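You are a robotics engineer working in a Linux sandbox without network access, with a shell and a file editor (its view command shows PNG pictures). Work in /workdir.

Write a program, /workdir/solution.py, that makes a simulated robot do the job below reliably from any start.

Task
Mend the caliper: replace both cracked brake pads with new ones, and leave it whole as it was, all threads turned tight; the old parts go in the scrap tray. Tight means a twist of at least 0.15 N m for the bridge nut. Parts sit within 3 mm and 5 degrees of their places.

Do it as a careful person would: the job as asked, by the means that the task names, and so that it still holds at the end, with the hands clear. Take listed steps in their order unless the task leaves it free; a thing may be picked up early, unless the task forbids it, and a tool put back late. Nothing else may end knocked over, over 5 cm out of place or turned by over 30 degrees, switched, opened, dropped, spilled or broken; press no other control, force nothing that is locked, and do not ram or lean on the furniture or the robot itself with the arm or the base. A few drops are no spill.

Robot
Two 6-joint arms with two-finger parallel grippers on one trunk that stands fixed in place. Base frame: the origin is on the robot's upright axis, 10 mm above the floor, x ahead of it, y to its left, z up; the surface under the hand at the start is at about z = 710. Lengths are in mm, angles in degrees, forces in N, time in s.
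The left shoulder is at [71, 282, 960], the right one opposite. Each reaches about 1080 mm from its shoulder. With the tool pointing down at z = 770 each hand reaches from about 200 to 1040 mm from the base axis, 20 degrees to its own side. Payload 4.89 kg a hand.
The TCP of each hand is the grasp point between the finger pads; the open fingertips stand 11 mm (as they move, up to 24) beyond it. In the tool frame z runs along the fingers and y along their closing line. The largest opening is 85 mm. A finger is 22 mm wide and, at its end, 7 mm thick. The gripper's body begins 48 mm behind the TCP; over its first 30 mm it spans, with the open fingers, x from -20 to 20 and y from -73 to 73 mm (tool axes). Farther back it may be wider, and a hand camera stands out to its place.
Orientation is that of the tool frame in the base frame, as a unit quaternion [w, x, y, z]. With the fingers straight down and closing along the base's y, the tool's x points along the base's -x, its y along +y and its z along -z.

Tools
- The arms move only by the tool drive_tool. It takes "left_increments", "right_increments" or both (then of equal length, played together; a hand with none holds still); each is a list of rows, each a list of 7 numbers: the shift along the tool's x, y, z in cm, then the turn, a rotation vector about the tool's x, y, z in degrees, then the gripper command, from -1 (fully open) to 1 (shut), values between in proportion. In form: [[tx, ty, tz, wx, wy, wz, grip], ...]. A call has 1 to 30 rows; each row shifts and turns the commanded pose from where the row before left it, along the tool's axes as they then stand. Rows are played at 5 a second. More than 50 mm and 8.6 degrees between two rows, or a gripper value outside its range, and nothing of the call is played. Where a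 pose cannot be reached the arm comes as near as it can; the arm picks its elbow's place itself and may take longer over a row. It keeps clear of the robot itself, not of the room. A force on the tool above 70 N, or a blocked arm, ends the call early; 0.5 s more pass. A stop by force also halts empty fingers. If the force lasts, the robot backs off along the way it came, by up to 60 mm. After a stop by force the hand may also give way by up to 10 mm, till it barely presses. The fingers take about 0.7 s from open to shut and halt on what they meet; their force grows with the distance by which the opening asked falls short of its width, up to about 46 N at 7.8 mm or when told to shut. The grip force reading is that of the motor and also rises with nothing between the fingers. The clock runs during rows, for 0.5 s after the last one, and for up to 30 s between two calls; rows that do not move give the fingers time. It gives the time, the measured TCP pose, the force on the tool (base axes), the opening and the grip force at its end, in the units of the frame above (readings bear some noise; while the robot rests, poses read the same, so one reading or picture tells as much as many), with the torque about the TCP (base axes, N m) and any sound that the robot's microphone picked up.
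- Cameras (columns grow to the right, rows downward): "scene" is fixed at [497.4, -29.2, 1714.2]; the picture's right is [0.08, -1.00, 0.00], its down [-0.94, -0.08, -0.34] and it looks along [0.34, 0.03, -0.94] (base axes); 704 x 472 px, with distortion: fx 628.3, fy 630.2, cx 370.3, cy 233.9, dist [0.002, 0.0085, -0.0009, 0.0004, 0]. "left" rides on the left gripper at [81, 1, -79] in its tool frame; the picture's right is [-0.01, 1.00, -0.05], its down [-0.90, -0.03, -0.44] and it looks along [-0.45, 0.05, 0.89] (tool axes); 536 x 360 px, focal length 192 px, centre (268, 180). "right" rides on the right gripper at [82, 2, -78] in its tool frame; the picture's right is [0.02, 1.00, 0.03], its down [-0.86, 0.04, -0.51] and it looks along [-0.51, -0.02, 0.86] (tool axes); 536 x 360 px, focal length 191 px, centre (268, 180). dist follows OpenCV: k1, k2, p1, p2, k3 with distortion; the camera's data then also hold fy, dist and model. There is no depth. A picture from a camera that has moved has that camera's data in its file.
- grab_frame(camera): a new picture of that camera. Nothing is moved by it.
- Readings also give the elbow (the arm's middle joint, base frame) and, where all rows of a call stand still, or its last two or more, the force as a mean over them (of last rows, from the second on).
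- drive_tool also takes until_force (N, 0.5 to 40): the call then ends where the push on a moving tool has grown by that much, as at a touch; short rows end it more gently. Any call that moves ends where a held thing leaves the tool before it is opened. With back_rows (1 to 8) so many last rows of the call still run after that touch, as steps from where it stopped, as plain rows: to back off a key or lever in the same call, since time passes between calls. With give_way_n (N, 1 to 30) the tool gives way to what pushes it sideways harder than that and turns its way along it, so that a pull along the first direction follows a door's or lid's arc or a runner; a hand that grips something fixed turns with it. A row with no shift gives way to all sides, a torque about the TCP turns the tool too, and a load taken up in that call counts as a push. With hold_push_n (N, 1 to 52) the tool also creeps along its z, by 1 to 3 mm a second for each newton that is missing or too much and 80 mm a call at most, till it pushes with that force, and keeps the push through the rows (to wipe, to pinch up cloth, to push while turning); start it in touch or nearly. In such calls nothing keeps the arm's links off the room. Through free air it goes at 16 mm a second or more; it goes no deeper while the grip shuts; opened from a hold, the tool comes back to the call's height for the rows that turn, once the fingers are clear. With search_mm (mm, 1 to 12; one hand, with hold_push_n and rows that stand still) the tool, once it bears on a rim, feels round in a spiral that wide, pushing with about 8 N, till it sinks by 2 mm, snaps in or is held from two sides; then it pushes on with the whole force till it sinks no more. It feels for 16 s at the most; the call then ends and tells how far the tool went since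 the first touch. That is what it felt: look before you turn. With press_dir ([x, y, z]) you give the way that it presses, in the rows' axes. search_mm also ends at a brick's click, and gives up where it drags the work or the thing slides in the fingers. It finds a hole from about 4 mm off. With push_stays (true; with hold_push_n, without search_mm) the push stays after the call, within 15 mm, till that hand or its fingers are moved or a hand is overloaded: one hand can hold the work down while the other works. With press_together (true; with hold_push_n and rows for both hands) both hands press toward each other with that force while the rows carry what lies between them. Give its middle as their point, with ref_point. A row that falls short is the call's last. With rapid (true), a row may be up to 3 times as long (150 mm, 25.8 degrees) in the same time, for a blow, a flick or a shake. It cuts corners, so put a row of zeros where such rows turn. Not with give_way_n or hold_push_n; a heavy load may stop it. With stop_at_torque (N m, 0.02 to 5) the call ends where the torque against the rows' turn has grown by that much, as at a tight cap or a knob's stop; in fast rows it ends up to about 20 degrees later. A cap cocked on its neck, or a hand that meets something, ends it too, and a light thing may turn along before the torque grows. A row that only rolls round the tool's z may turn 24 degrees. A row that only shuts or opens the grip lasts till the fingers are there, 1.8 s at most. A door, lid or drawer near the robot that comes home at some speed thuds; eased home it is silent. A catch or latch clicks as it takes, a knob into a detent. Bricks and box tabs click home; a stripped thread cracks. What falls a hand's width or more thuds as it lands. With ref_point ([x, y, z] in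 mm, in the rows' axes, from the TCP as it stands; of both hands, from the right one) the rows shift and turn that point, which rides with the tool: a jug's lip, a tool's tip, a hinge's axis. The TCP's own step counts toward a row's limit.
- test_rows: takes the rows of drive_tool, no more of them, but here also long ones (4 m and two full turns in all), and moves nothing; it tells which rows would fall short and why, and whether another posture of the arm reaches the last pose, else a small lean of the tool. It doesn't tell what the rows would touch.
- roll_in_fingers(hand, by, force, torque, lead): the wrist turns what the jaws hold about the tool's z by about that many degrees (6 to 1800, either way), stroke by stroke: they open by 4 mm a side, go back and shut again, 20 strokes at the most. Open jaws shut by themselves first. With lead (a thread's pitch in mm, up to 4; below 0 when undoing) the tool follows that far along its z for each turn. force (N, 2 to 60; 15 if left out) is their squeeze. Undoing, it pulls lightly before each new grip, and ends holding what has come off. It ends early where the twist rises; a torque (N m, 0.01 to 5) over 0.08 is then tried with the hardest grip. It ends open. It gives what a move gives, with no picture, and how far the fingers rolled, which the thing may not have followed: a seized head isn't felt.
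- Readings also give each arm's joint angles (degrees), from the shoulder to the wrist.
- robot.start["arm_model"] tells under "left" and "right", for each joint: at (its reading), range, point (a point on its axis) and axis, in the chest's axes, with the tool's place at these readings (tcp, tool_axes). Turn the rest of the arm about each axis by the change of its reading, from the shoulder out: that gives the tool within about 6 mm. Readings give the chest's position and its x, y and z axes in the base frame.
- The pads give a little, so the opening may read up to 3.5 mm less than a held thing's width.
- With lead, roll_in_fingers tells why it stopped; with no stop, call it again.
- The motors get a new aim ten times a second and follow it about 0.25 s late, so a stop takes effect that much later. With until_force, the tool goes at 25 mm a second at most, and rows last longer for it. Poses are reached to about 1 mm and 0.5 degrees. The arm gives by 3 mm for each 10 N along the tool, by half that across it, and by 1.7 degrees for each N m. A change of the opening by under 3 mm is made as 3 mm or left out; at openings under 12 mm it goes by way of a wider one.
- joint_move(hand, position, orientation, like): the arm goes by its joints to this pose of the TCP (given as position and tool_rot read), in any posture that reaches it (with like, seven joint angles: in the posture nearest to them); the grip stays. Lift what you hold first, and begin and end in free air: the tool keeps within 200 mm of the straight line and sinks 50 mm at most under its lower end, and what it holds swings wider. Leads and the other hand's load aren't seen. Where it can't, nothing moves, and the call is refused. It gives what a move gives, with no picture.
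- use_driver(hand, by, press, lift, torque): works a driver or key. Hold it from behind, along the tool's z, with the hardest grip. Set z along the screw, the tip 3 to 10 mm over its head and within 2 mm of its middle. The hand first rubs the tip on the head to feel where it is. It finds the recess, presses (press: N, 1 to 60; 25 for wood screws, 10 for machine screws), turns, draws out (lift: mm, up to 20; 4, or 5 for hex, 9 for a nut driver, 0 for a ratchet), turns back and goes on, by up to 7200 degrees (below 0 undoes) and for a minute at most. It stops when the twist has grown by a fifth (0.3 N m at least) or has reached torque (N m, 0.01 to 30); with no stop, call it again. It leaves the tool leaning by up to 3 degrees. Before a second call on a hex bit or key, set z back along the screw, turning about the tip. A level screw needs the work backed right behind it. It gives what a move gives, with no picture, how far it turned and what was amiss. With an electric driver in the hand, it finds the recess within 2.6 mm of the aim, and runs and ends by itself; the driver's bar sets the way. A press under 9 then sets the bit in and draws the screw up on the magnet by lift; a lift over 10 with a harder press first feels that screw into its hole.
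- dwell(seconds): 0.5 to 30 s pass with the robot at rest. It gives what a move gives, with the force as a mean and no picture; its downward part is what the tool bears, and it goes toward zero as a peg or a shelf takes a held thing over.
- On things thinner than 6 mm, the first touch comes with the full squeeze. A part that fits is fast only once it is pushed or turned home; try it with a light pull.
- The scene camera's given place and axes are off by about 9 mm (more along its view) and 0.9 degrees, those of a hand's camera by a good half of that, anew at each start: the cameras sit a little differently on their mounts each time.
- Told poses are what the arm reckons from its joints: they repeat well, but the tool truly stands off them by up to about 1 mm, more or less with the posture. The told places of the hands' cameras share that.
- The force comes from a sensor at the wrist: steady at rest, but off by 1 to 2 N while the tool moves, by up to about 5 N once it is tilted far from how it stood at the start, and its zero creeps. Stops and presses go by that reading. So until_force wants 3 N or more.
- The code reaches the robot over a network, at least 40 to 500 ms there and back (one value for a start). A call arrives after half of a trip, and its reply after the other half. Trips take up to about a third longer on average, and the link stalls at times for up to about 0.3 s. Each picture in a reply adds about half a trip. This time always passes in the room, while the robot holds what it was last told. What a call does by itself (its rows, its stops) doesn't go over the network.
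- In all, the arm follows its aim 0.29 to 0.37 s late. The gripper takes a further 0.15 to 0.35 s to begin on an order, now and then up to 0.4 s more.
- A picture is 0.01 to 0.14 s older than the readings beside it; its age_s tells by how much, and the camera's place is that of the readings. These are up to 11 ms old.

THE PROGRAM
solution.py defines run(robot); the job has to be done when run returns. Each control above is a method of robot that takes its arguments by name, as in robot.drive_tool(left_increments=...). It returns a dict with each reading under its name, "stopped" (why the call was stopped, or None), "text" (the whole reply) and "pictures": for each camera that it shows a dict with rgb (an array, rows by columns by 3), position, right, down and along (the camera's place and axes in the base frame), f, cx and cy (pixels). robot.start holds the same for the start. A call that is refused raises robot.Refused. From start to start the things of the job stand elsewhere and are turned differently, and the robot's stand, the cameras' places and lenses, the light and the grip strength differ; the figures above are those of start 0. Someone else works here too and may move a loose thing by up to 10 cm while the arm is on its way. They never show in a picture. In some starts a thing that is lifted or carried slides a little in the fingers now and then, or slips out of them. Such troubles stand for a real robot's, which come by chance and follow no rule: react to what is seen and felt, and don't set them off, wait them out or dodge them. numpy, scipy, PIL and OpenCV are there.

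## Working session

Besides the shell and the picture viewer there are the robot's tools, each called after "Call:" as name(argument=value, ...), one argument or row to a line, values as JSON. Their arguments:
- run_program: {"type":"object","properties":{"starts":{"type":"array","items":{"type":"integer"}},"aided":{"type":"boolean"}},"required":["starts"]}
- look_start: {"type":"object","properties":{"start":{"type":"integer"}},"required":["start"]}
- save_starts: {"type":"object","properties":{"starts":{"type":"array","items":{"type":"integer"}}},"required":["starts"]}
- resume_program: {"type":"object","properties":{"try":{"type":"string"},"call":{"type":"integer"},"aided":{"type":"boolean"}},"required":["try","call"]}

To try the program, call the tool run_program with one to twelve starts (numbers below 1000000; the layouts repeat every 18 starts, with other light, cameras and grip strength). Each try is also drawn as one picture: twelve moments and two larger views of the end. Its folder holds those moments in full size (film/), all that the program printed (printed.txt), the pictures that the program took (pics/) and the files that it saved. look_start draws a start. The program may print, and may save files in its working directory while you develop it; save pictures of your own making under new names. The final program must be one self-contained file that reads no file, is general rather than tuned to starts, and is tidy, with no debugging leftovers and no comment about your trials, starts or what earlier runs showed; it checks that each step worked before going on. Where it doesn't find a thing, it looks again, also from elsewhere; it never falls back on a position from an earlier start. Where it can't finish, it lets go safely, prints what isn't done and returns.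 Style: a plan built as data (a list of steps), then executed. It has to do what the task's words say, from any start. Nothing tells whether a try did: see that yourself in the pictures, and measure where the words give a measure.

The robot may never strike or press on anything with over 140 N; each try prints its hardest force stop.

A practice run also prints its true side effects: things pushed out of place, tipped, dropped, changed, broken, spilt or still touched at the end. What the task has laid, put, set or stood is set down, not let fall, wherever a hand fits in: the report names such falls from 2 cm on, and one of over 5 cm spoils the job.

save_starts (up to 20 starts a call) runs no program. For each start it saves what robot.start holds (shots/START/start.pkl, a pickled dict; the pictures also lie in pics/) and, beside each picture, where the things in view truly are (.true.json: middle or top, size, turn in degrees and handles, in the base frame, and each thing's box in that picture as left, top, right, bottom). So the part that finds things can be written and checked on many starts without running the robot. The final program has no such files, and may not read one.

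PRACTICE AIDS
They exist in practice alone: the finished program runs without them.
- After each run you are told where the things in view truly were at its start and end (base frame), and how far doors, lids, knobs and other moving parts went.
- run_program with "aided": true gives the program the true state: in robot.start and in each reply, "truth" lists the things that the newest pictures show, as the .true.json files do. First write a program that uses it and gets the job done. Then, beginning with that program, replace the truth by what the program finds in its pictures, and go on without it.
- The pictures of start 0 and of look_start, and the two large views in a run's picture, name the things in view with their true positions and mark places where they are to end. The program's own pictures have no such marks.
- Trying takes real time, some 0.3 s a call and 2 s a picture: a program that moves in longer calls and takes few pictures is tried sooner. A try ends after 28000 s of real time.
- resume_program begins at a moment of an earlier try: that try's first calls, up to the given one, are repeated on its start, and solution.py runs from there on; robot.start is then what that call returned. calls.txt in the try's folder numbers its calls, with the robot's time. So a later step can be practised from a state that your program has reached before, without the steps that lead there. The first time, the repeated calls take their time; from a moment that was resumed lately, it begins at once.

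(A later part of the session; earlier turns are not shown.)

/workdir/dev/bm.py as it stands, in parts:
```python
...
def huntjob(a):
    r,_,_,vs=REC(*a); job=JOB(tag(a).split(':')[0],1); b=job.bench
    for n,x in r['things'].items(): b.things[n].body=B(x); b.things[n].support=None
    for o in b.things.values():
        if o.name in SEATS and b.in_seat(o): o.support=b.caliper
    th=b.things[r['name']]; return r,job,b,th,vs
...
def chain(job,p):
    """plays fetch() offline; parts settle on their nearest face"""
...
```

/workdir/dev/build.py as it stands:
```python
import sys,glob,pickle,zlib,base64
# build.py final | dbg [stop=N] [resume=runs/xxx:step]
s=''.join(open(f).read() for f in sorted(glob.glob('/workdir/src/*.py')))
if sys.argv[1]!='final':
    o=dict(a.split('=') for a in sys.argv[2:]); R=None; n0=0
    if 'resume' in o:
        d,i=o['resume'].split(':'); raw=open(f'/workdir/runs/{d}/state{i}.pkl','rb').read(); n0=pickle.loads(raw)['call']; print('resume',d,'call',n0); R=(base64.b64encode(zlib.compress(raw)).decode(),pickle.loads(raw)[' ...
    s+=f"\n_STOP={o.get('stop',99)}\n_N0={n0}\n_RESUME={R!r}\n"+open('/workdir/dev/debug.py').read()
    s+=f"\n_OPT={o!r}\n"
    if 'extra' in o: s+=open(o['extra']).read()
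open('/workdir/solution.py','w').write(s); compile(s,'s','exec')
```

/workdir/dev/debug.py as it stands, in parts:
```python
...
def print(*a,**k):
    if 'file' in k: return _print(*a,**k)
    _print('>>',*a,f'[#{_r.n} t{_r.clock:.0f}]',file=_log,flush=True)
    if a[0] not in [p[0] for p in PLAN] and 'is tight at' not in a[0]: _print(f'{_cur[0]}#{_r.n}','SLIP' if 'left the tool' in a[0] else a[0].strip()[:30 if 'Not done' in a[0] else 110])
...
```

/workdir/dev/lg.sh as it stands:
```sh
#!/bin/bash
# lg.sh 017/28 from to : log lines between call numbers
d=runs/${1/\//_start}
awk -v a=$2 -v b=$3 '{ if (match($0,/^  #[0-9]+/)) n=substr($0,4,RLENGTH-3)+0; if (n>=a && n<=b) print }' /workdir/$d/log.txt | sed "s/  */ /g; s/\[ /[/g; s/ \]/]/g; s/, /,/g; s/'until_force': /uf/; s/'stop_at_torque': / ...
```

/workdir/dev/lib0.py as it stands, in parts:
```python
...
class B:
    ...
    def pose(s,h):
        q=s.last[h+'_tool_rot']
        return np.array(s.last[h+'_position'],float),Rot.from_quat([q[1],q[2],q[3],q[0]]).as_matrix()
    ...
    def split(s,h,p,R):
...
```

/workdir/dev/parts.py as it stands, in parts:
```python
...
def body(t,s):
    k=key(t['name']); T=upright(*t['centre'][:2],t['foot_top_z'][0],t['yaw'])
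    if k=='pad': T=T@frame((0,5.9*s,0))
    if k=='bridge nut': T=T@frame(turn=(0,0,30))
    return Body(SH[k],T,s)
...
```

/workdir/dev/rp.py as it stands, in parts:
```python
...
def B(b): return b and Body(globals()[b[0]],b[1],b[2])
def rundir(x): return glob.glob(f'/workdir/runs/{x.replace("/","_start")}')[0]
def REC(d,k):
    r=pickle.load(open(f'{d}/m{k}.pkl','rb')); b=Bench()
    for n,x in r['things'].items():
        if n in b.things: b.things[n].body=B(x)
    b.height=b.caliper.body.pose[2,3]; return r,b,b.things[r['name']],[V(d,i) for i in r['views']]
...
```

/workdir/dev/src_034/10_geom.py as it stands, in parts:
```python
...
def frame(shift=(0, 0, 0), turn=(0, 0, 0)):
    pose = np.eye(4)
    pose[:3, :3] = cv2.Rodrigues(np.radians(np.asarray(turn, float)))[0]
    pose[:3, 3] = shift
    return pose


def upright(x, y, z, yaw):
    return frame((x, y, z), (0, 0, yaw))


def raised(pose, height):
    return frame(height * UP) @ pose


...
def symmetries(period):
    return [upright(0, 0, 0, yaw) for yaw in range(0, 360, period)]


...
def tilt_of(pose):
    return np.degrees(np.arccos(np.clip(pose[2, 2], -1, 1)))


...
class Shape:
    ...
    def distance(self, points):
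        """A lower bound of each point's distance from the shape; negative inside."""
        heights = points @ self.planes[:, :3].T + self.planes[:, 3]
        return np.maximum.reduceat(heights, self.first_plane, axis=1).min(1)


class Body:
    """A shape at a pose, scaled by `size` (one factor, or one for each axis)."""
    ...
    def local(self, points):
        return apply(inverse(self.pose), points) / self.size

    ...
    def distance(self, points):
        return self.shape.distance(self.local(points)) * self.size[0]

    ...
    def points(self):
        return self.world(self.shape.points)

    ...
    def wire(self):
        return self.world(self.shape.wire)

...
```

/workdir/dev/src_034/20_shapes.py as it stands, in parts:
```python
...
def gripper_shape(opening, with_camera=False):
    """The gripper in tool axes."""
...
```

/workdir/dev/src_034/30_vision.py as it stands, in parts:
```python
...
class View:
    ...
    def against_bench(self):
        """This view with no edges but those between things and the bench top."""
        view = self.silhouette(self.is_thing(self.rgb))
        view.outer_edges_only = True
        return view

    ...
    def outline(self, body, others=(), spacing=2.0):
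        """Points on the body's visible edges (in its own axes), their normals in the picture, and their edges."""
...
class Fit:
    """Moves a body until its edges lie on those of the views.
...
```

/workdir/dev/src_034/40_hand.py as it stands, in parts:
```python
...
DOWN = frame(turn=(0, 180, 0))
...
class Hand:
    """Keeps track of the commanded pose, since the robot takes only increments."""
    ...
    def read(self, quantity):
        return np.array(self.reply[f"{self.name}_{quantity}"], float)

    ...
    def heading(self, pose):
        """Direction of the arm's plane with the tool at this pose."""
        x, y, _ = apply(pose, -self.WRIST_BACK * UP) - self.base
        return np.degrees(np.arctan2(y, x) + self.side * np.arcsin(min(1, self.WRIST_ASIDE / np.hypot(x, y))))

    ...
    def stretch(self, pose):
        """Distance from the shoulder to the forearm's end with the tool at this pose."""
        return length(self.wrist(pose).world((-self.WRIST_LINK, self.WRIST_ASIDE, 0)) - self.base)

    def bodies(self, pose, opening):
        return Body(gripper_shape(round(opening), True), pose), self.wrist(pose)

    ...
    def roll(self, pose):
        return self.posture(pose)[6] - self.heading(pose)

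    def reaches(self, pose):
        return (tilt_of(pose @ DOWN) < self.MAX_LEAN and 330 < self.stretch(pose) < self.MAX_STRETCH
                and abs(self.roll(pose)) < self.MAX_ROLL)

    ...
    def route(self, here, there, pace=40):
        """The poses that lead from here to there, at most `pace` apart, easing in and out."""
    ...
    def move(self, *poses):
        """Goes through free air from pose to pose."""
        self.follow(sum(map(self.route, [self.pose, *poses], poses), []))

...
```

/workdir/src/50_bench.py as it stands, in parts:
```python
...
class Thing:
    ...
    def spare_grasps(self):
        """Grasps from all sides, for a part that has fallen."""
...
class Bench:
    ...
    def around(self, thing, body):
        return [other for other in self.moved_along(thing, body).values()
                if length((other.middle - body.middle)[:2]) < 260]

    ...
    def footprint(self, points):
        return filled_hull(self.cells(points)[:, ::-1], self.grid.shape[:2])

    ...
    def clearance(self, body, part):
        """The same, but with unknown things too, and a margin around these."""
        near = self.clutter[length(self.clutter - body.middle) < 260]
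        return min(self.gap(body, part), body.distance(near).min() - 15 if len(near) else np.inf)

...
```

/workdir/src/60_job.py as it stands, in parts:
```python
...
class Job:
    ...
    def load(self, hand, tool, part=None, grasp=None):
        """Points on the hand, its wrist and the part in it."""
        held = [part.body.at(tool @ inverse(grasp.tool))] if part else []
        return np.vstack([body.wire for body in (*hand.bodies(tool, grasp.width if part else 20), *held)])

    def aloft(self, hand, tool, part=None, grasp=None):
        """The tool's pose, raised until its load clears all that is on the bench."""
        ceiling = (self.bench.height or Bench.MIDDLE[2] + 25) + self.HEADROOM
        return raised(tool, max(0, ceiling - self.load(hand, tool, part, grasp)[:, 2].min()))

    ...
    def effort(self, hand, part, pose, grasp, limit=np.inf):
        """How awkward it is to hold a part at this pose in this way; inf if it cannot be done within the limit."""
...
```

```bash
cd /workdir; cat > dev/t2.py <<'E'
import sys; sys.argv=['x']
exec(open('/workdir/dev/bm.py').read())
d='/workdir/runs/036_start116'
for m,p in ((20,[607.2,198.9,756.4]),(28,[598.4,199.0,760.8])):
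    r,job,b,th,vs=huntjob((d,str(m))); tool=vs[-1].tool.copy(); tool[:3,3]=p
    g=Body(gripper_shape(22,True),tool)
    print('lean',tilt_of(tool@DOWN).round(),'height',b.height,'nut',g.local(th.body.middle))
    for n,t in b.things.items():
        D=g.distance(t.body.wire)
        if D.min()<25: print('  ',n,D.min().round(1),g.local(t.body.wire[D.argmin()]).round(1))
E
python dev/t2.py
```

```text
lean 15.0 height 713.5848184701229 nut [-3.55  0.06 36.51]
   rack 0.6 [-8.3 20.8 17. ]
   left nut 6.8 [-7.  -3.9 28.8]
   near new pad 2.2 [-17.8  29.6 -18. ]
lean 20.0 height 713.5848184701229 nut [-0.03 -8.07 40.72]
   rack 2.7 [ 14.3 -21.7  16.4]
   left nut 9.2 [-5.2 -9.6 33.1]
   near new pad 12.4 [ 28.  -22.5 -17.3]
```

```bash
cd /workdir && cat > dev/t2.py <<'E'
import sys; sys.argv=['x']
exec(open('/workdir/dev/bm.py').read())
r,job,b,th,vs=huntjob(('/workdir/runs/036_start114','67')); th.body=B(r['result'])
print('top dir',th.body.pose[:3,2],th.body.middle)
print('y x ->',[*range(480,960,60)])
for y in (600,400,200,0):
  for az in (180,135,90,-90,-135,0):
    row=''
    for x in range(480,960,60):
        n=0
        for h in job.hands:
            for f in symmetries(180):
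                t=upright(x,y,745,az)@frame(turn=(0,45,0))@DOWN@f
                n+=h.reaches(t) and h.reaches(raised(t,140))
            row+=f' {n}'
        pass
    row=[sum(h.reaches(t) and h.reaches(raised(t,140)) for h in job.hands for f in symmetries(180) for t in [upright(x,y,745,az)@frame(turn=(0,45,0))@DOWN@f]) for x in range(480,960,60)]
    print(y,az,*map(int,row),end=' | ')
  print()
r,job,b,th,vs=huntjob(('/workdir/runs/036_start121','86')); th.body=B(r['result']); print(th.body.size,th.body.middle,b.rack.body.local(th.body.middle),th.body.pose[:3,2])
G=list(th.spare_grasps()); print(len(G))
from collections import Counter
print(Counter(round(g.width) for g in G))
for w in set(round(g.width) for g in G): print(w,sorted(round(min(999,job.effort(h,th,th.body.pose,g))) for g in G if round(g.width)==w for h in job.hands)[:5])
print(chain(job,th))
E
python dev/t2.py
```

```text
top dir [-0.88  0.47 -0.  ] [509.63 596.62 729.08]
y x -> [480, 540, 600, 660, 720, 780, 840, 900]
600 180 0 0 0 2 2 2 2 2 | 600 135 0 2 2 2 2 2 2 2 | 600 90 2 2 2 2 2 2 2 0 | 600 -90 0 2 2 2 2 2 2 2 | 600 -135 0 0 0 2 2 2 2 2 | 600 0 2 2 2 2 2 0 0 0 | 
400 180 2 2 0 1 1 1 1 1 | 400 135 0 0 0 2 2 2 2 2 | 400 90 2 2 2 2 2 2 2 2 | 400 -90 4 4 4 4 2 2 2 2 | 400 -135 1 1 3 3 2 2 2 2 | 400 0 1 1 1 1 1 0 0 0 | 
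200 180 2 2 3 3 3 3 3 1 | 200 135 2 2 2 4 2 2 2 2 | 200 90 0 2 2 2 2 2 2 2 | 200 -90 4 4 4 4 4 4 4 0 | 200 -135 3 3 3 3 3 3 4 4 | 200 0 3 1 1 1 1 0 0 0 | 
0 180 4 4 4 4 4 4 4 4 | 0 135 2 4 4 4 4 4 4 4 | 0 90 4 4 4 4 4 2 2 2 | 0 -90 4 4 4 4 4 2 2 2 | 0 -135 2 4 4 4 4 4 4 4 | 0 0 4 4 4 0 0 0 0 0 | 
[1. 1. 1.] [518.35 504.97 720.74] [-49.52 -82.87   8.52] [-0.86 -0.51  0.  ]
436
Counter({50: 240, 80: 100, 25: 96})
80 [999, 999, 999, 999, 999]
25 [999, 999, 999, 999, 999]
50 [999, 999, 999, 999, 999]
(False, 'reach 5s')
```

```bash
cd /workdir && cat > dev/t2.py <<'E'
import sys; sys.argv=['x']
exec(open('/workdir/dev/bm.py').read())
r,job,b,th,vs=huntjob(('/workdir/runs/036_start121','86')); th.body=B(r['result'])
for g in th.spare_grasps():
    t=th.body.pose@g.tool
    if tilt_of(t@DOWN)<1 and g.cost<5:
        for h in job.hands:
            bs=h.bodies(t,g.opening)
            print(h.name,round(g.width),g.cost,h.reaches(t),round(h.stretch(t)),round(h.stretch(job.aloft(h,t,th,g))),round(h.roll(t)),[round(b.clearance(x,th)) for x in bs],round(bs[0].points[:,2].min()-b.height,1))
S=pickle.load(open('/workdir/shots/0/start.pkl','rb'))
for j in S['arm_model']['left']['joints'] if 'joints' in S['arm_model']['left'] else S['arm_model']['left'].items(): print(j)
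E
python dev/t2.py
```

```text
left 25 0.0 False 320 352 -177 [-29, 71] -3.3
right 25 0.0 False 901 913 154 [-29, 71] -3.3
left 25 0.0 False 320 352 3 [-29, 71] -3.3
right 25 0.0 False 901 913 -26 [-29, 71] -3.3
left 25 4.0 False 321 352 -177 [-31, 75] 0.7
right 25 4.0 False 901 913 154 [-31, 75] 0.7
left 25 4.0 False 321 352 3 [-31, 75] 0.7
right 25 4.0 False 901 913 -26 [-31, 75] 0.7
left 80 0.0 False 346 373 -177 [-25, 69] 7.4
right 80 0.0 False 923 933 154 [-25, 68] 7.4
left 80 0.0 True 346 373 3 [-25, 69] 7.4
right 80 0.0 False 923 933 -26 [-25, 68] 7.4
left 80 4.0 False 346 375 -177 [-27, 73] 11.4
right 80 4.0 False 923 934 154 [-27, 72] 11.4
left 80 4.0 True 346 375 3 [-27, 73] 11.4
right 80 4.0 False 923 934 -26 [-27, 72] 11.4
left 50 3.5 True 369 396 97 [-27, 66] -1.7
right 50 3.5 False 919 930 66 [-27, 68] -1.7
left 50 3.5 True 369 396 -83 [-27, 66] -1.7
right 50 3.5 False 919 930 -114 [-27, 68] -1.7
left 50 3.5 True 350 378 90 [-30, 68] -1.7
right 50 3.5 False 949 960 63 [-30, 66] -1.7
left 50 3.5 True 350 378 -90 [-30, 68] -1.7
right 50 3.5 False 949 960 -117 [-30, 66] -1.7
('at', [-4.64, 16.2, 0.01, 96.99, 113.19, 89.99, -4.64])
('range', [[-170.0, 170.0], [-95.0, 112.0], [0.0, 0.0], [2.0, 164.0], [-66.0, 273.0], [-170.0, 170.0], [-175.0, 175.0]])
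('point', [[60.0, 420.0, 0.0], [71.2, 282.5, 0.0], [71.2, 282.5, 0.0], [178.8, 422.6, 408.1], [537.9, 451.8, 253.7], [548.2, 325.2, 253.7], [647.9, 333.3, 153.7]])
('axis', [[0.0, 0.0, -1.0], [-0.0809, 0.9967, 0.0], [0.0, 0.0, 0.0], [-0.0809, 0.9967, 0.0], [0.0809, -0.9967, 0.0], [0.9967, 0.0809, -0.0001], [0.0001, 0.0001, 1.0]])
('slides', [False, False, False, False, False, False, False])
('tcp', [647.9, 333.2, 11.7])
('tool_axes', [[-1.0, 0.0, 0.0001], [0.0, 1.0, -0.0001], [-0.0001, -0.0001, -1.0]])
```

```bash
cd /workdir && cat > dev/map.py <<'E'
# map.py 036/121:86 ... : bench chart with known things
import sys; A=sys.argv[1:]; sys.argv=['x']
exec(open('/workdir/dev/bm.py').read()); ims=[]
for a in A:
    x,k=a.split(':'); r,job,b,th,vs=huntjob((rundir(x),k)); th.body=B(r['result'])
    im=np.zeros((*b.room.shape,3),np.uint8); im[b.room>0]=(60,90,60); im[b.skyline>b.height+1]+=np.uint8((0,0,120))
    for t in b.things.values(): im[b.footprint(t.body.points)]=(0,255,255) if t is th else (200,200,200) if t in b.holders else (255,100,0)
    ims.append(cv2.resize(im[::-1,::-1],None,fx=2,fy=2,interpolation=0))
cv2.imwrite('/workdir/dev/a.png',np.hstack(ims))
E
python dev/map.py 036/121:86; dev/lg.sh 036/121 212 250 125 | grep -v "g85\|n2 g\|n3 g" | cut -c1-125 | head -44; python - <<'E'
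import cv2,glob,numpy as np
fs=sorted(glob.glob('/workdir/runs/036_start121/film/*')); a=cv2.imread('/workdir/dev/a.png'); print([f.split('/')[-1] for f in fs])
ims=[cv2.resize(cv2.imread(fs[k]),(400,268)) for k in (7,8,9,11)]
b=np.hstack(ims); a=cv2.copyMakeBorder(a,0,0,0,1600-a.shape[1],0); cv2.imwrite('/workdir/dev/a.png',np.vstack([a,b]))
E
```

```text
 #212 t487 r n13 d[131.5 -32.2 -29.1] wz44 g13 p [695.9,2.8,887.1] F [0.9,0.5,0.0] Mz 0.08 w 12.7 0.0 
>> DROP near old pad 10/24 [#212 t487]
 #214 t491 r n6 d[-6.5 0 -24.2] g21 {uf30} p [701.6,-0.3,911.6] F [0.3,1.2,-0.3] Mz 0.06 w 20.8 0.0 
 m41 track caliper v[217,219,221] ok [0.88] [0 0.2 -0.1 0 0 -0.1]
 m42 track tray v[217,219,221] NO [0.08]
 m43 track tray v[217,219,221] NO [0.26]
 m44 hunt tray v[217,219,221] NO [0.52]
 m44 hunt near old pad v[217,219,221] NO [0.41,0.6] [0 0 0 0 0 -0] None 12.4s
 m46 track caliper v[217,219,221] ok [0.88] [0 0 0 0 0 -0]
 m47 track tray v[217,219,221] NO [0.08]
 m48 track tray v[217,219,221] NO [0.26]
 m49 hunt tray v[217,219,221] NO [0.52]
 m49 hunt near old pad v[217,219,221] ok [0.17,0.86] [-2.2 -129 -57.5 25.5 -70.3 -87.8] None 13.2s
 grip left w50 c8 lean 17 effort 16 roll 73->90
 #223 t552 l n24 d[268.6 -404.6 166.9] wz-122 g63 p [738.7,19.7,868.3] F [0.1,-1.2,-0.3] Mz -0.05 w 62.9 0.1 
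 m50 track near old pad v[224] ok [0.95] [-0.7 -0.3 0 0.1 0.1 0.8] err [-0.4 -0.6 -0.2] yaw 0.4 tilt 72.9/74
 #225 t555 l n11 d[30.5 -38.8 79.4] g63 p [766.5,2.4,780.5] F [0.2,-1.2,0.1] Mz -0.03 w 62.9 0.1 
 m51 track near old pad v[226] ok [0.9] [0.2 1.1 0 0.6 0 1.7] err [0 -0.8 0.5] yaw 1.0 tilt 73.5/74
 m52 track near old pad v[224,226] ok [0.91] [-0.1 0.3 0.1 0.4 -0.1 0.4] err [-0.1 -0.7 0.5] yaw 1.0 tilt 73.9/74
 #227 t557 l n4 d[-0.5 0.8 10.3] g63 p [762.9,1.4,771.0] F [0.5,-1.6,0.9] Mz -0.04 w 62.9 0.1 
 #228 t560 l n11 d[-0.5 0.4 22] g63 {uf5} p [758.4,-2.8,749.7] F [0.3,-2.0,-0.6] Mz -0.05 w 62.9 0.2 
 #230 t564 l n8 d[0.7 8.3 -28.8] g0 {uf30} p [758.6,-2.3,779.4] F [0.0,-1.6,-4.9] Mz -0.06 w 51.3 43.5 
 #231 t565 l n1 d[0 -0.3 1] g0 p [758.6,-2.6,778.5] F [0.0,-1.6,-4.3] Mz -0.06 w 51.3 43.9 
 #232 t570 l n22 d[110.6 -12.6 13.6] wz112 g0 p [732.0,-132.4,782.7] F [0.7,-0.4,2.3] Mz 0.01 w 51.3 43.6 
 m53 check_grasp near old pad v[233] ok [0.91] [-0.2 0.1 0 0.4 -0.3 -0.2] err [-0.2 -0.1 0.7] yaw 0.0 tilt 90.2/90
 m54 track tray v[233] NO [0.04] err [-2.9 62.7 -0.5] yaw 12.2 tilt 0.0/0 BAD
 m55 track tray v[233] NO [0.09] err [-2.9 62.7 -0.5] yaw 12.2 tilt 0.0/0 BAD
 m56 track tray v[233] NO [0.04] err [-2.9 62.7 -0.5] yaw 12.2 tilt 0.0/0 BAD
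 m57 track tray v[233] NO [0.09] err [-2.9 62.7 -0.5] yaw 12.2 tilt 0.0/0 BAD
 m58 search tray v[233] NO [] err [-2.9 62.7 -0.5] yaw 12.2 tilt 0.0/0 BAD
 #234 t577 l n30 d[-19.7 -15.7 -90.5] wz165 g0 p [721.2,-169.8,870.0] F [0.5,-1.1,-3.9] Mz 0.01 w 51.3 43.9 
 #235 t578 l n1 g0 p [721.2,-169.8,869.7] F [0.3,-0.3,-4.2] Mz 0.03 w 51.3 43.1 
 #237 t583 l n22 d[3.7 -16.4 -3.6] wz-120 g0 p [702.5,-162.6,873.1] F [0.1,-1.0,-3.8] Mz 0.04 w 51.3 43.6 
 #239 t588 l n21 d[2.7 -16.8 -0.3] wz-120 g0 p [706.7,-182.1,873.5] F [-0.3,-1.0,-4.3] Mz -0.01 w 51.3 42.8 
 m59 track tray v[236,238,240] NO [0.09]
 m60 track tray v[236,238,240] NO [0.1]
 m61 search tray v[236,238,240] ok [0.65,0.19] [0 0 0 0 0 -0]
>> the tray was not seen where it had been [#240 t588]
 #241 t592 l n5 d[0.1 -0.1 -25] g0 {uf30} p [706.5,-181.7,898.1] F [-0.4,-0.3,-4.2] Mz 0.0 w 51.3 43.7 
 #243 t600 l n30 d[-2 8.9 68.1] wz187 g0 p [693.2,-156.5,825.4] F [1.3,-1.8,-4.8] Mz -0.09 w 51.3 42.9 
 #244 t603 l n15 d[7.2 -26.4 11.1] wz80 g0 p [687.2,-145.3,799.5] F [1.3,-1.0,-4.2] Mz -0.14 w 51.3 43.6 
 m62 check_grasp near old pad v[245] ok [0.87] [-0.2 0 0.1 0.1 -0.5 -0.1] err [0.5 -0.1 0.7] yaw 0.4 tilt 41.6/41
 m63 check_grasp near old pad v[245] NO [0.87,0.64,0.47,0.87,0.44,0.5,0.69,0.49,0.44,0.64,0.41,0.49,0.48,0.32,0.34,0.85] err 
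 m64 track tray v[245] ok [0.95] [-0.1 -1.2 0.4 0 0 0.2] err [-1.5 -0.2 -0.2] yaw -0.4 tilt 0.0/0
['00_0s.png', '01_47s.png', '02_77s.png', '03_121s.png', '04_172s.png', '05_222s.png', '06_309s.png', '07_404s.png', '08_577s.png', '09_797s.png', '10_887s.png', '11_1005s.png']
```

View /workdir/dev/a.png

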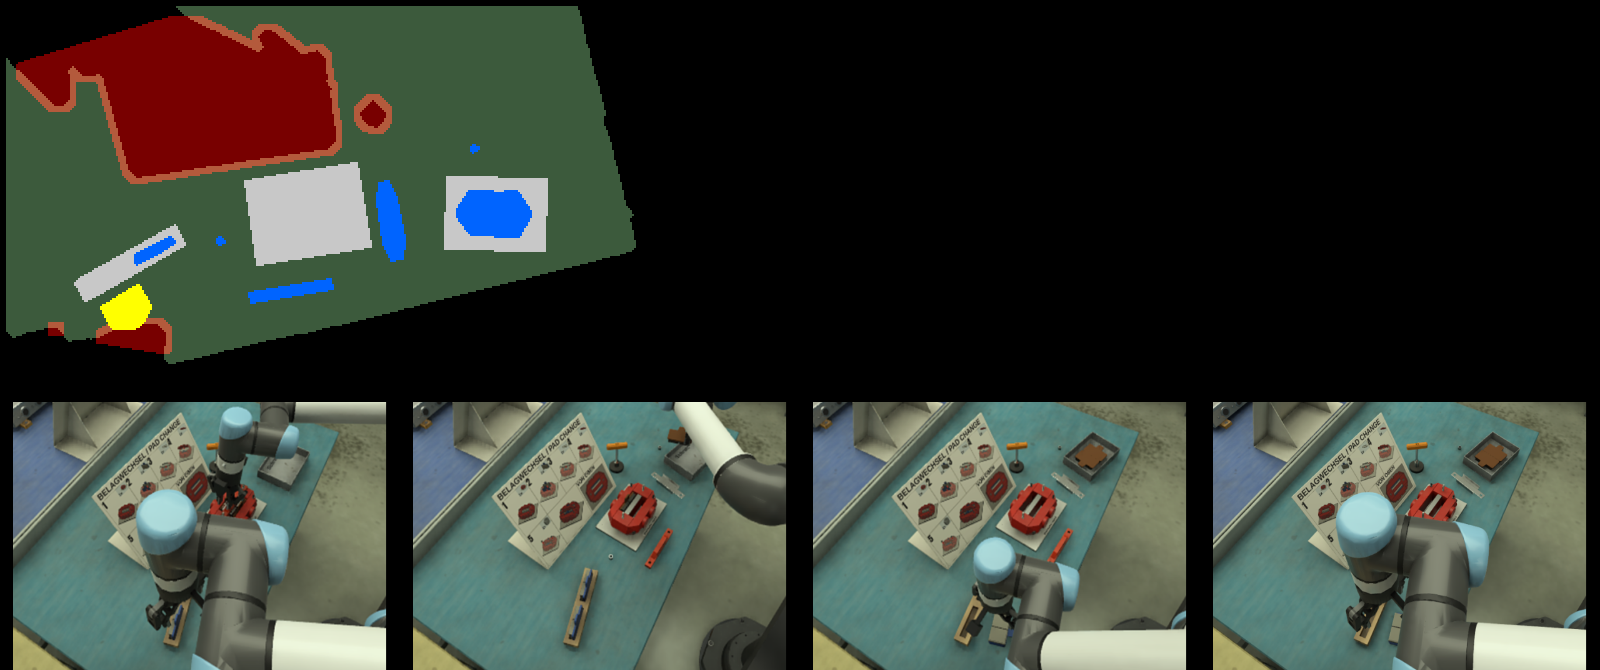

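```bash
cd /workdir && cat > dev/tr.py <<'E'
# tr.py 036/121 "scrap tray": when a thing's true place changed
import sys,pickle,glob,numpy as np
a,b=sys.argv[1].split('/'); d=f'/workdir/runs/{a}_start{b}'; last=None; pv=None
for k in range(1,len(glob.glob(d+'/m*.pkl'))+20):
    try: r=pickle.load(open(f'{d}/m{k}.pkl','rb'))
    except FileNotFoundError: continue
    T=[np.r_[t['centre'],t['yaw']] for t in r['truth'] or [] if t['name']==sys.argv[2] and 'centre' in t]
    if T:
        if last is None or np.linalg.norm(T[0]-last)>3: print('m',k,'views',r['views'][-1],'prev',pv,T[0].round()); last=T[0]
        pv=r['views'][-1]
E
python dev/tr.py 036/121 "scrap tray"; dev/lg.sh 036/121 140 166 110 | cut -c1-100
```

```text
m 1 views 26 prev None [ 710. -171.  731.  -79.]
m 50 views 224 prev 101 [ 714. -234.  731.  -92.]
 #140 t309 l n3 d[0 0 -11.3] g0 {uf30} p [726.0,79.0,843.7] F [-0.1,0.1,-0.3] Mz 0.0 w 13.2 43.8 
 #141 t311 l n6 d[5.9 10.7 -5.4] wz23 g21 p [722.6,67.7,849.4] F [0.4,0.0,-0.2] Mz -0.01 w 21.3 0.2 
>> DROP right nut 3/29 [#141 t311]
 #142 t312 l n3 g29 p [722.6,67.7,849.4] F [0.2,0.4,-0.2] Mz -0.01 w 29.2 0.0 
 #143 t314 l n5 d[0 0 -25] g29 {uf30} p [722.4,67.9,873.5] F [-0.3,-0.3,-0.4] Mz -0.02 w 29.2 0.0 
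 #144 t316 l n3 g29 p [722.4,67.9,874.2] F [-0.3,-0.3,-0.8] Mz -0.03 w 29.2 0.1 
 #145 t323 l n30 d[-4.8 0.9 -29.2] wz220 g85 p [730.9,71.8,901.9] F [-0.1,-0.3,0.1] Mz 0.0 w 84.8 0.
 #146 t326 l n9 d[1.3 1.1 -5.2] wz39 g85 p [732.4,72.6,906.7] F [0.1,-1.0,0.3] Mz 0.01 w 84.8 0.0 
 #148 t331 l n22 d[2.9 -16.3 -1.2] wz-120 g85 p [712.5,73.3,908.5] F [0.5,-0.3,0.5] Mz 0.01 w 84.8 0
 #150 t336 l n22 d[2.8 -16.5 0.6] wz-120 g85 p [722.0,55.6,908.7] F [-0.2,-0.9,0.0] Mz -0.01 w 84.8 
 m17 track caliper v[147,149,151] ok [0.88] [0.1 0.2 -0.2 0 0 0]
 m17 hunt right nut v[147,149,151] NO [0.33,0.81] [0 0 0 0 0 -0] None 6.8s
 m19 track caliper v[147,149,151] ok [0.88] [0 0 0 0 0 -0]
 m19 hunt right nut v[147,149,151] NO [0.34,0.8] [0 0 0 0 0 -0] None 6.4s
 m21 track caliper v[147,149,151] ok [0.88] [0 0 0 0 0 -0]
 m21 hunt right nut v[147,149,151] NO [0.36,0.81] [0 0 0 0 0 -0] None 6.2s
 #152 t360 l n19 d[-244.1 206.9 -121.9] wz102 g85 p [690.4,420.0,1031.3] F [0.3,-0.1,-0.8] Mz 0.0 w 
 #154 t364 l n14 d[0 -300 0] g85 p [689.8,119.7,1030.7] F [0.0,-0.6,-0.3] Mz 0.0 w 84.8 0.1 
 #156 t368 l n18 d[170 440 0] g85 p [519.7,559.9,1031.1] F [0.7,-0.5,0.0] Mz -0.01 w 84.8 0.0 
 #157 t372 r n12 d[-170 140 0] g85 p [692.1,-419.7,1030.5] F [-1.0,0.3,-0.2] Mz 0.0 w 84.8 0.0 
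 #159 t376 r n14 d[0 300 0] g85 p [689.4,-119.8,1029.7] F [-0.4,0.4,-0.3] Mz 0.0 w 84.8 0.1 
 #161 t381 r n21 d[-122.5 73.4 165.8] wz113 g85 p [846.4,-181.6,863.3] F [-0.2,0.6,0.2] Mz 0.0 w 84.
 #163 t386 r n21 d[-4.9 -9.4 -0.4] wz-119 g85 p [840.1,-193.3,863.8] F [-0.1,0.6,-0.4] Mz 0.0 w 84.8
 #165 t391 r n22 d[-3.8 -8.6 -0.4] wz-120 g85 p [851.3,-193.6,864.8] F [-0.6,-0.1,-0.3] Mz 0.0 w 84.
 m23 track tray v[162,164,166] ok [0.99] [0.3 -0.7 -0.2 0 0 0.1]
 m23 hunt right nut v[162,164,166] ok [-0.04,0.94] [-165.9 -227.3 -110 0 0 -131.2] None 6.5s
>> take off the bridge [#166 t391]
```

```bash
cd /workdir && sed -n 1,14p dev/rp.py | cut -c1-260; cat > dev/t2.py <<'E'
import sys; sys.argv=['x']
exec(open('/workdir/dev/bm.py').read())
d='/workdir/runs/036_start121'
r,job,b,th,vs=huntjob((d,'41'))
for m in range(24,41):
    try: r2,_,_,vs=REC(d,str(m))
    except: continue
    v=vs[-1]; f=Fit(b.tray.body,[v.against_bench()],(3,3,.1,0,0,3),b.around(b.tray,b.tray.body),(3,2.5)); print(r2['views'][-1],len(v.outline(b.tray.body)[0]),round(f.score,2),end=' | ')
E
python dev/t2.py
```

```text
exec(open('/workdir/dev/base.py').read())
def V(d,i):
    r=pickle.load(open(f'{d}/v{i}.pkl','rb')); v=View(r['picture'],r['pose'],[Body(gripper_shape(round(r['w'])),r['tool'])],r['palette']); v.id=i; v.tool=r['tool']; return v
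def B(b): return b and Body(globals()[b[0]],b[1],b[2])
def rundir(x): return glob.glob(f'/workdir/runs/{x.replace("/","_start")}')[0]
def REC(d,k):
    r=pickle.load(open(f'{d}/m{k}.pkl','rb')); b=Bench()
    for n,x in r['things'].items():
        if n in b.things: b.things[n].body=B(x)
    b.height=b.caliper.body.pose[2,3]; return r,b,b.things[r['name']],[V(d,i) for i in r['views']]
if __name__=='__main__' and sys.argv[0].endswith('rp.py'):
    # rp.py cols size 016/28:m5 016/28:v34 016/28:f5(full frame)
    ims=[]
    for a in sys.argv[3:]:
168 0 0.0 | 168 0 0.0 | 170 0 0.0 | 170 0 0.0 | 178 0 0.0 | 185 0 0.0 | 188 144 0.93 | 188 144 0.93 | 190 139 0.91 | 190 139 0.91 | 196 351 0.72 | 202 335 0.71 | 204 0 0.0 | 204 0 0.0 | 206 0 0.0 | 206 0 0.0 | 
```

```bash
cd /workdir && cat > dev/reach.py <<'E'
def run(robot):
    h=Hand(robot,'left',1); h.move(frame((620,480,950))@DOWN); rnd=np.random.default_rng(1); out=[]
    while len(out)<260:
        az,lean=rnd.uniform(0,360),rnd.choice([0,20,35,45,53,62,70])
        t=upright(rnd.uniform(440,900),rnd.uniform(0,680),rnd.uniform(740,880),az)@frame(turn=(0,lean,0))@DOWN@upright(0,0,0,rnd.uniform(0,360))
        if abs(h.roll(t))>163 or h.stretch(t)>802 or (h.stretch(t)>330 and rnd.random()>.1): continue
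        P=h.route(h.pose,t); P=[P[int(i)] for i in np.linspace(0,len(P)-1,min(len(P),14))]; s=np.array([*map(between,[h.pose,*P],P)])
        r=robot.test_rows(left_increments=np.column_stack([s[:,:3]/10,s[:,3:],-np.ones(len(s))]).tolist())
        out.append((t,lean,h.stretch(t),h.roll(t),h.heading(t),r['text']))
    pickle.dump(out,open('reach.pkl','wb'))
E
python dev/build.py dbg extra=dev/reach.py
```

```text
(no output)
```

Call:
run_program(
  starts=[0],
  aided=true,
)

```text
start 0: the program crashed; ended at 0 s after 1 calls; force stops 0; side effects: none; picture: runs/037_start0/film.png
truly, at the start (base frame, mm): new brake pad middle [869.0, 220.0, 750.0], turned -74.0 degrees; new brake pad middle [840.0, 320.0, 750.0], turned -74.0 degrees; pad spring middle [823.0, 26.0, 781.0], turned -85.0 degrees; caliper bridge middle [823.0, 26.0, 790.0], turned -85.0 degrees; bridge nut middle [818.0, 89.0, 793.0], turned -85.0 degrees; bridge nut middle [829.0, -37.0, 793.0], turned -85.0 degrees; cracked brake pad middle [842.0, 28.0, 761.0], turned -85.0 degrees; cracked brake pad middle [805.0, 25.0, 761.0], turned 95.0 degrees; scrap tray top [749.0, -273.0, 714.0], turned -109.0 degrees; pad rack middle [854.0, 270.0, 721.0], turned -74.0 degrees; scrap tray middle [749.0, -273.0, 727.0], turned -109.0 degrees; socket wrench middle [913.0, -163.0, 770.0], turned -39.0 degrees; brake caliper middle [823.0, 26.0, 756.0], turned -85.0 degrees
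truly, at the end (base frame, mm): new brake pad middle [869.0, 220.0, 750.0], turned -74.0 degrees; new brake pad middle [840.0, 320.0, 750.0], turned -74.0 degrees; pad spring middle [823.0, 26.0, 781.0], turned -85.0 degrees; caliper bridge middle [823.0, 26.0, 790.0], turned -85.0 degrees; bridge nut middle [818.0, 89.0, 793.0], turned -85.0 degrees; bridge nut middle [829.0, -37.0, 793.0], turned -85.0 degrees; cracked brake pad middle [842.0, 28.0, 761.0], turned -85.0 degrees; cracked brake pad middle [805.0, 25.0, 761.0], turned 95.0 degrees; scrap tray top [749.0, -273.0, 714.0], turned -109.0 degrees; pad rack middle [854.0, 270.0, 721.0], turned -74.0 degrees; scrap tray middle [749.0, -273.0, 727.0], turned -109.0 degrees; socket wrench middle [913.0, -163.0, 770.0], turned -39.0 degrees; brake caliper middle [823.0, 26.0, 756.0], turned -85.0 degrees
Traceback (most recent call last):
  File "solution.py", line 1878, in run
    h=Hand(robot,'left',1); h.move(frame((620,480,950))@DOWN); rnd=np.random.default_rng(1); out=[]
  File "solution.py", line 652, in __init__
    self.camera = inverse(self.pose) @ camera_pose(self.picture())
                                                   ~~~~~~~~~~~~^^
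  File "solution.py", line 1818, in _pic
    def _pic(s): p=_pi(s); p['id']=_r.n; return p
                                   ^^
NameError: name '_r' is not defined. Did you mean: '_R'?
```

```bash
cd /workdir && sed -i 's/^def run(robot)/def _run(robot)/' dev/reach.py && python dev/build.py dbg extra=dev/reach.py
```

```text
(no output)
```

Call:
run_program(
  starts=[0],
  aided=true,
)

```text
start 0: the program ran to its end; ended at 56 s after 262 calls; force stops 0; side effects: none; picture: runs/038_start0/film.png
truly, at the start (base frame, mm): new brake pad middle [869.0, 220.0, 750.0], turned -74.0 degrees; new brake pad middle [840.0, 320.0, 750.0], turned -74.0 degrees; pad spring middle [823.0, 26.0, 781.0], turned -85.0 degrees; caliper bridge middle [823.0, 26.0, 790.0], turned -85.0 degrees; bridge nut middle [818.0, 89.0, 793.0], turned -85.0 degrees; bridge nut middle [829.0, -37.0, 793.0], turned -85.0 degrees; cracked brake pad middle [842.0, 28.0, 761.0], turned -85.0 degrees; cracked brake pad middle [805.0, 25.0, 761.0], turned 95.0 degrees; scrap tray top [749.0, -273.0, 714.0], turned -109.0 degrees; pad rack middle [854.0, 270.0, 721.0], turned -74.0 degrees; scrap tray middle [749.0, -273.0, 727.0], turned -109.0 degrees; socket wrench middle [913.0, -163.0, 770.0], turned -39.0 degrees; brake caliper middle [823.0, 26.0, 756.0], turned -85.0 degrees
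truly, at the end (base frame, mm): new brake pad middle [869.0, 220.0, 750.0], turned -74.0 degrees; new brake pad middle [840.0, 320.0, 750.0], turned -74.0 degrees; pad spring middle [823.0, 26.0, 781.0], turned -85.0 degrees; caliper bridge middle [823.0, 26.0, 790.0], turned -85.0 degrees; bridge nut middle [818.0, 89.0, 793.0], turned -85.0 degrees; bridge nut middle [829.0, -37.0, 793.0], turned -85.0 degrees; cracked brake pad middle [842.0, 28.0, 761.0], turned -85.0 degrees; cracked brake pad middle [805.0, 25.0, 761.0], turned 95.0 degrees; scrap tray top [749.0, -273.0, 714.0], turned -109.0 degrees; scrap tray middle [749.0, -273.0, 727.0], turned -109.0 degrees; pad rack middle [854.0, 270.0, 721.0], turned -74.0 degrees; socket wrench middle [913.0, -163.0, 770.0], turned -39.0 degrees
```

```bash
cd /workdir && python - <<'E'
import pickle,numpy as np,re
from collections import Counter
R=pickle.load(open('runs/038_start0/reach.pkl','rb'))
C=Counter(re.sub(r'[\d.]+','#',r[5])[:150] for r in R)
for k,v in C.most_common(6): print(v,k)
ok=C.most_common(1)[0][0]
for lo,hi in ((0,180),(180,220),(220,260),(260,300),(300,330),(330,900)):
    print(lo,hi,[f"{l}:{sum(re.sub(r'[0-9.]+','#',r[5])[:150]==ok for r in X)}/{len(X)}" for l in (0,20,35,45,53,62,70) for X in [[r for r in R if lo<=r[2]<hi and r[1]==l]]])
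E
```

```text
243 every row is in reach
5 left hand would fall short: row #, # (row #: the arm would meet the robot's body; short by # mm and # degrees; no clear posture reaches the last pose 
2 left hand would fall short: row # (row #: the arm would meet the robot's body; short by # mm and # degrees; no clear posture reaches the last pose fro
2 left hand would fall short: row #, #, # (row #: the arm would meet the robot's body; short by # mm and # degrees; another posture of the arm reaches t
2 left hand would fall short: row # (row #: joint # at its end (# is at the shoulder); short by # mm and # degrees; another posture of the arm reaches t
2 left hand would fall short: row #, #, # (row #: the arm would meet the robot's body; short by # mm and # degrees; no clear posture reaches the last po
0 180 ['0:0/0', '20:0/0', '35:1/1', '45:0/0', '53:0/0', '62:0/2', '70:0/1']
180 220 ['0:0/0', '20:1/1', '35:5/5', '45:4/4', '53:3/3', '62:1/2', '70:1/3']
220 260 ['0:0/0', '20:2/2', '35:8/8', '45:6/6', '53:3/4', '62:4/6', '70:1/2']
260 300 ['0:4/4', '20:6/6', '35:4/4', '45:7/7', '53:9/9', '62:4/5', '70:5/6']
300 330 ['0:7/7', '20:6/6', '35:4/4', '45:9/9', '53:6/6', '62:12/12', '70:5/8']
330 900 ['0:21/21', '20:19/19', '35:19/19', '45:17/17', '53:10/10', '62:14/14', '70:15/17']
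```

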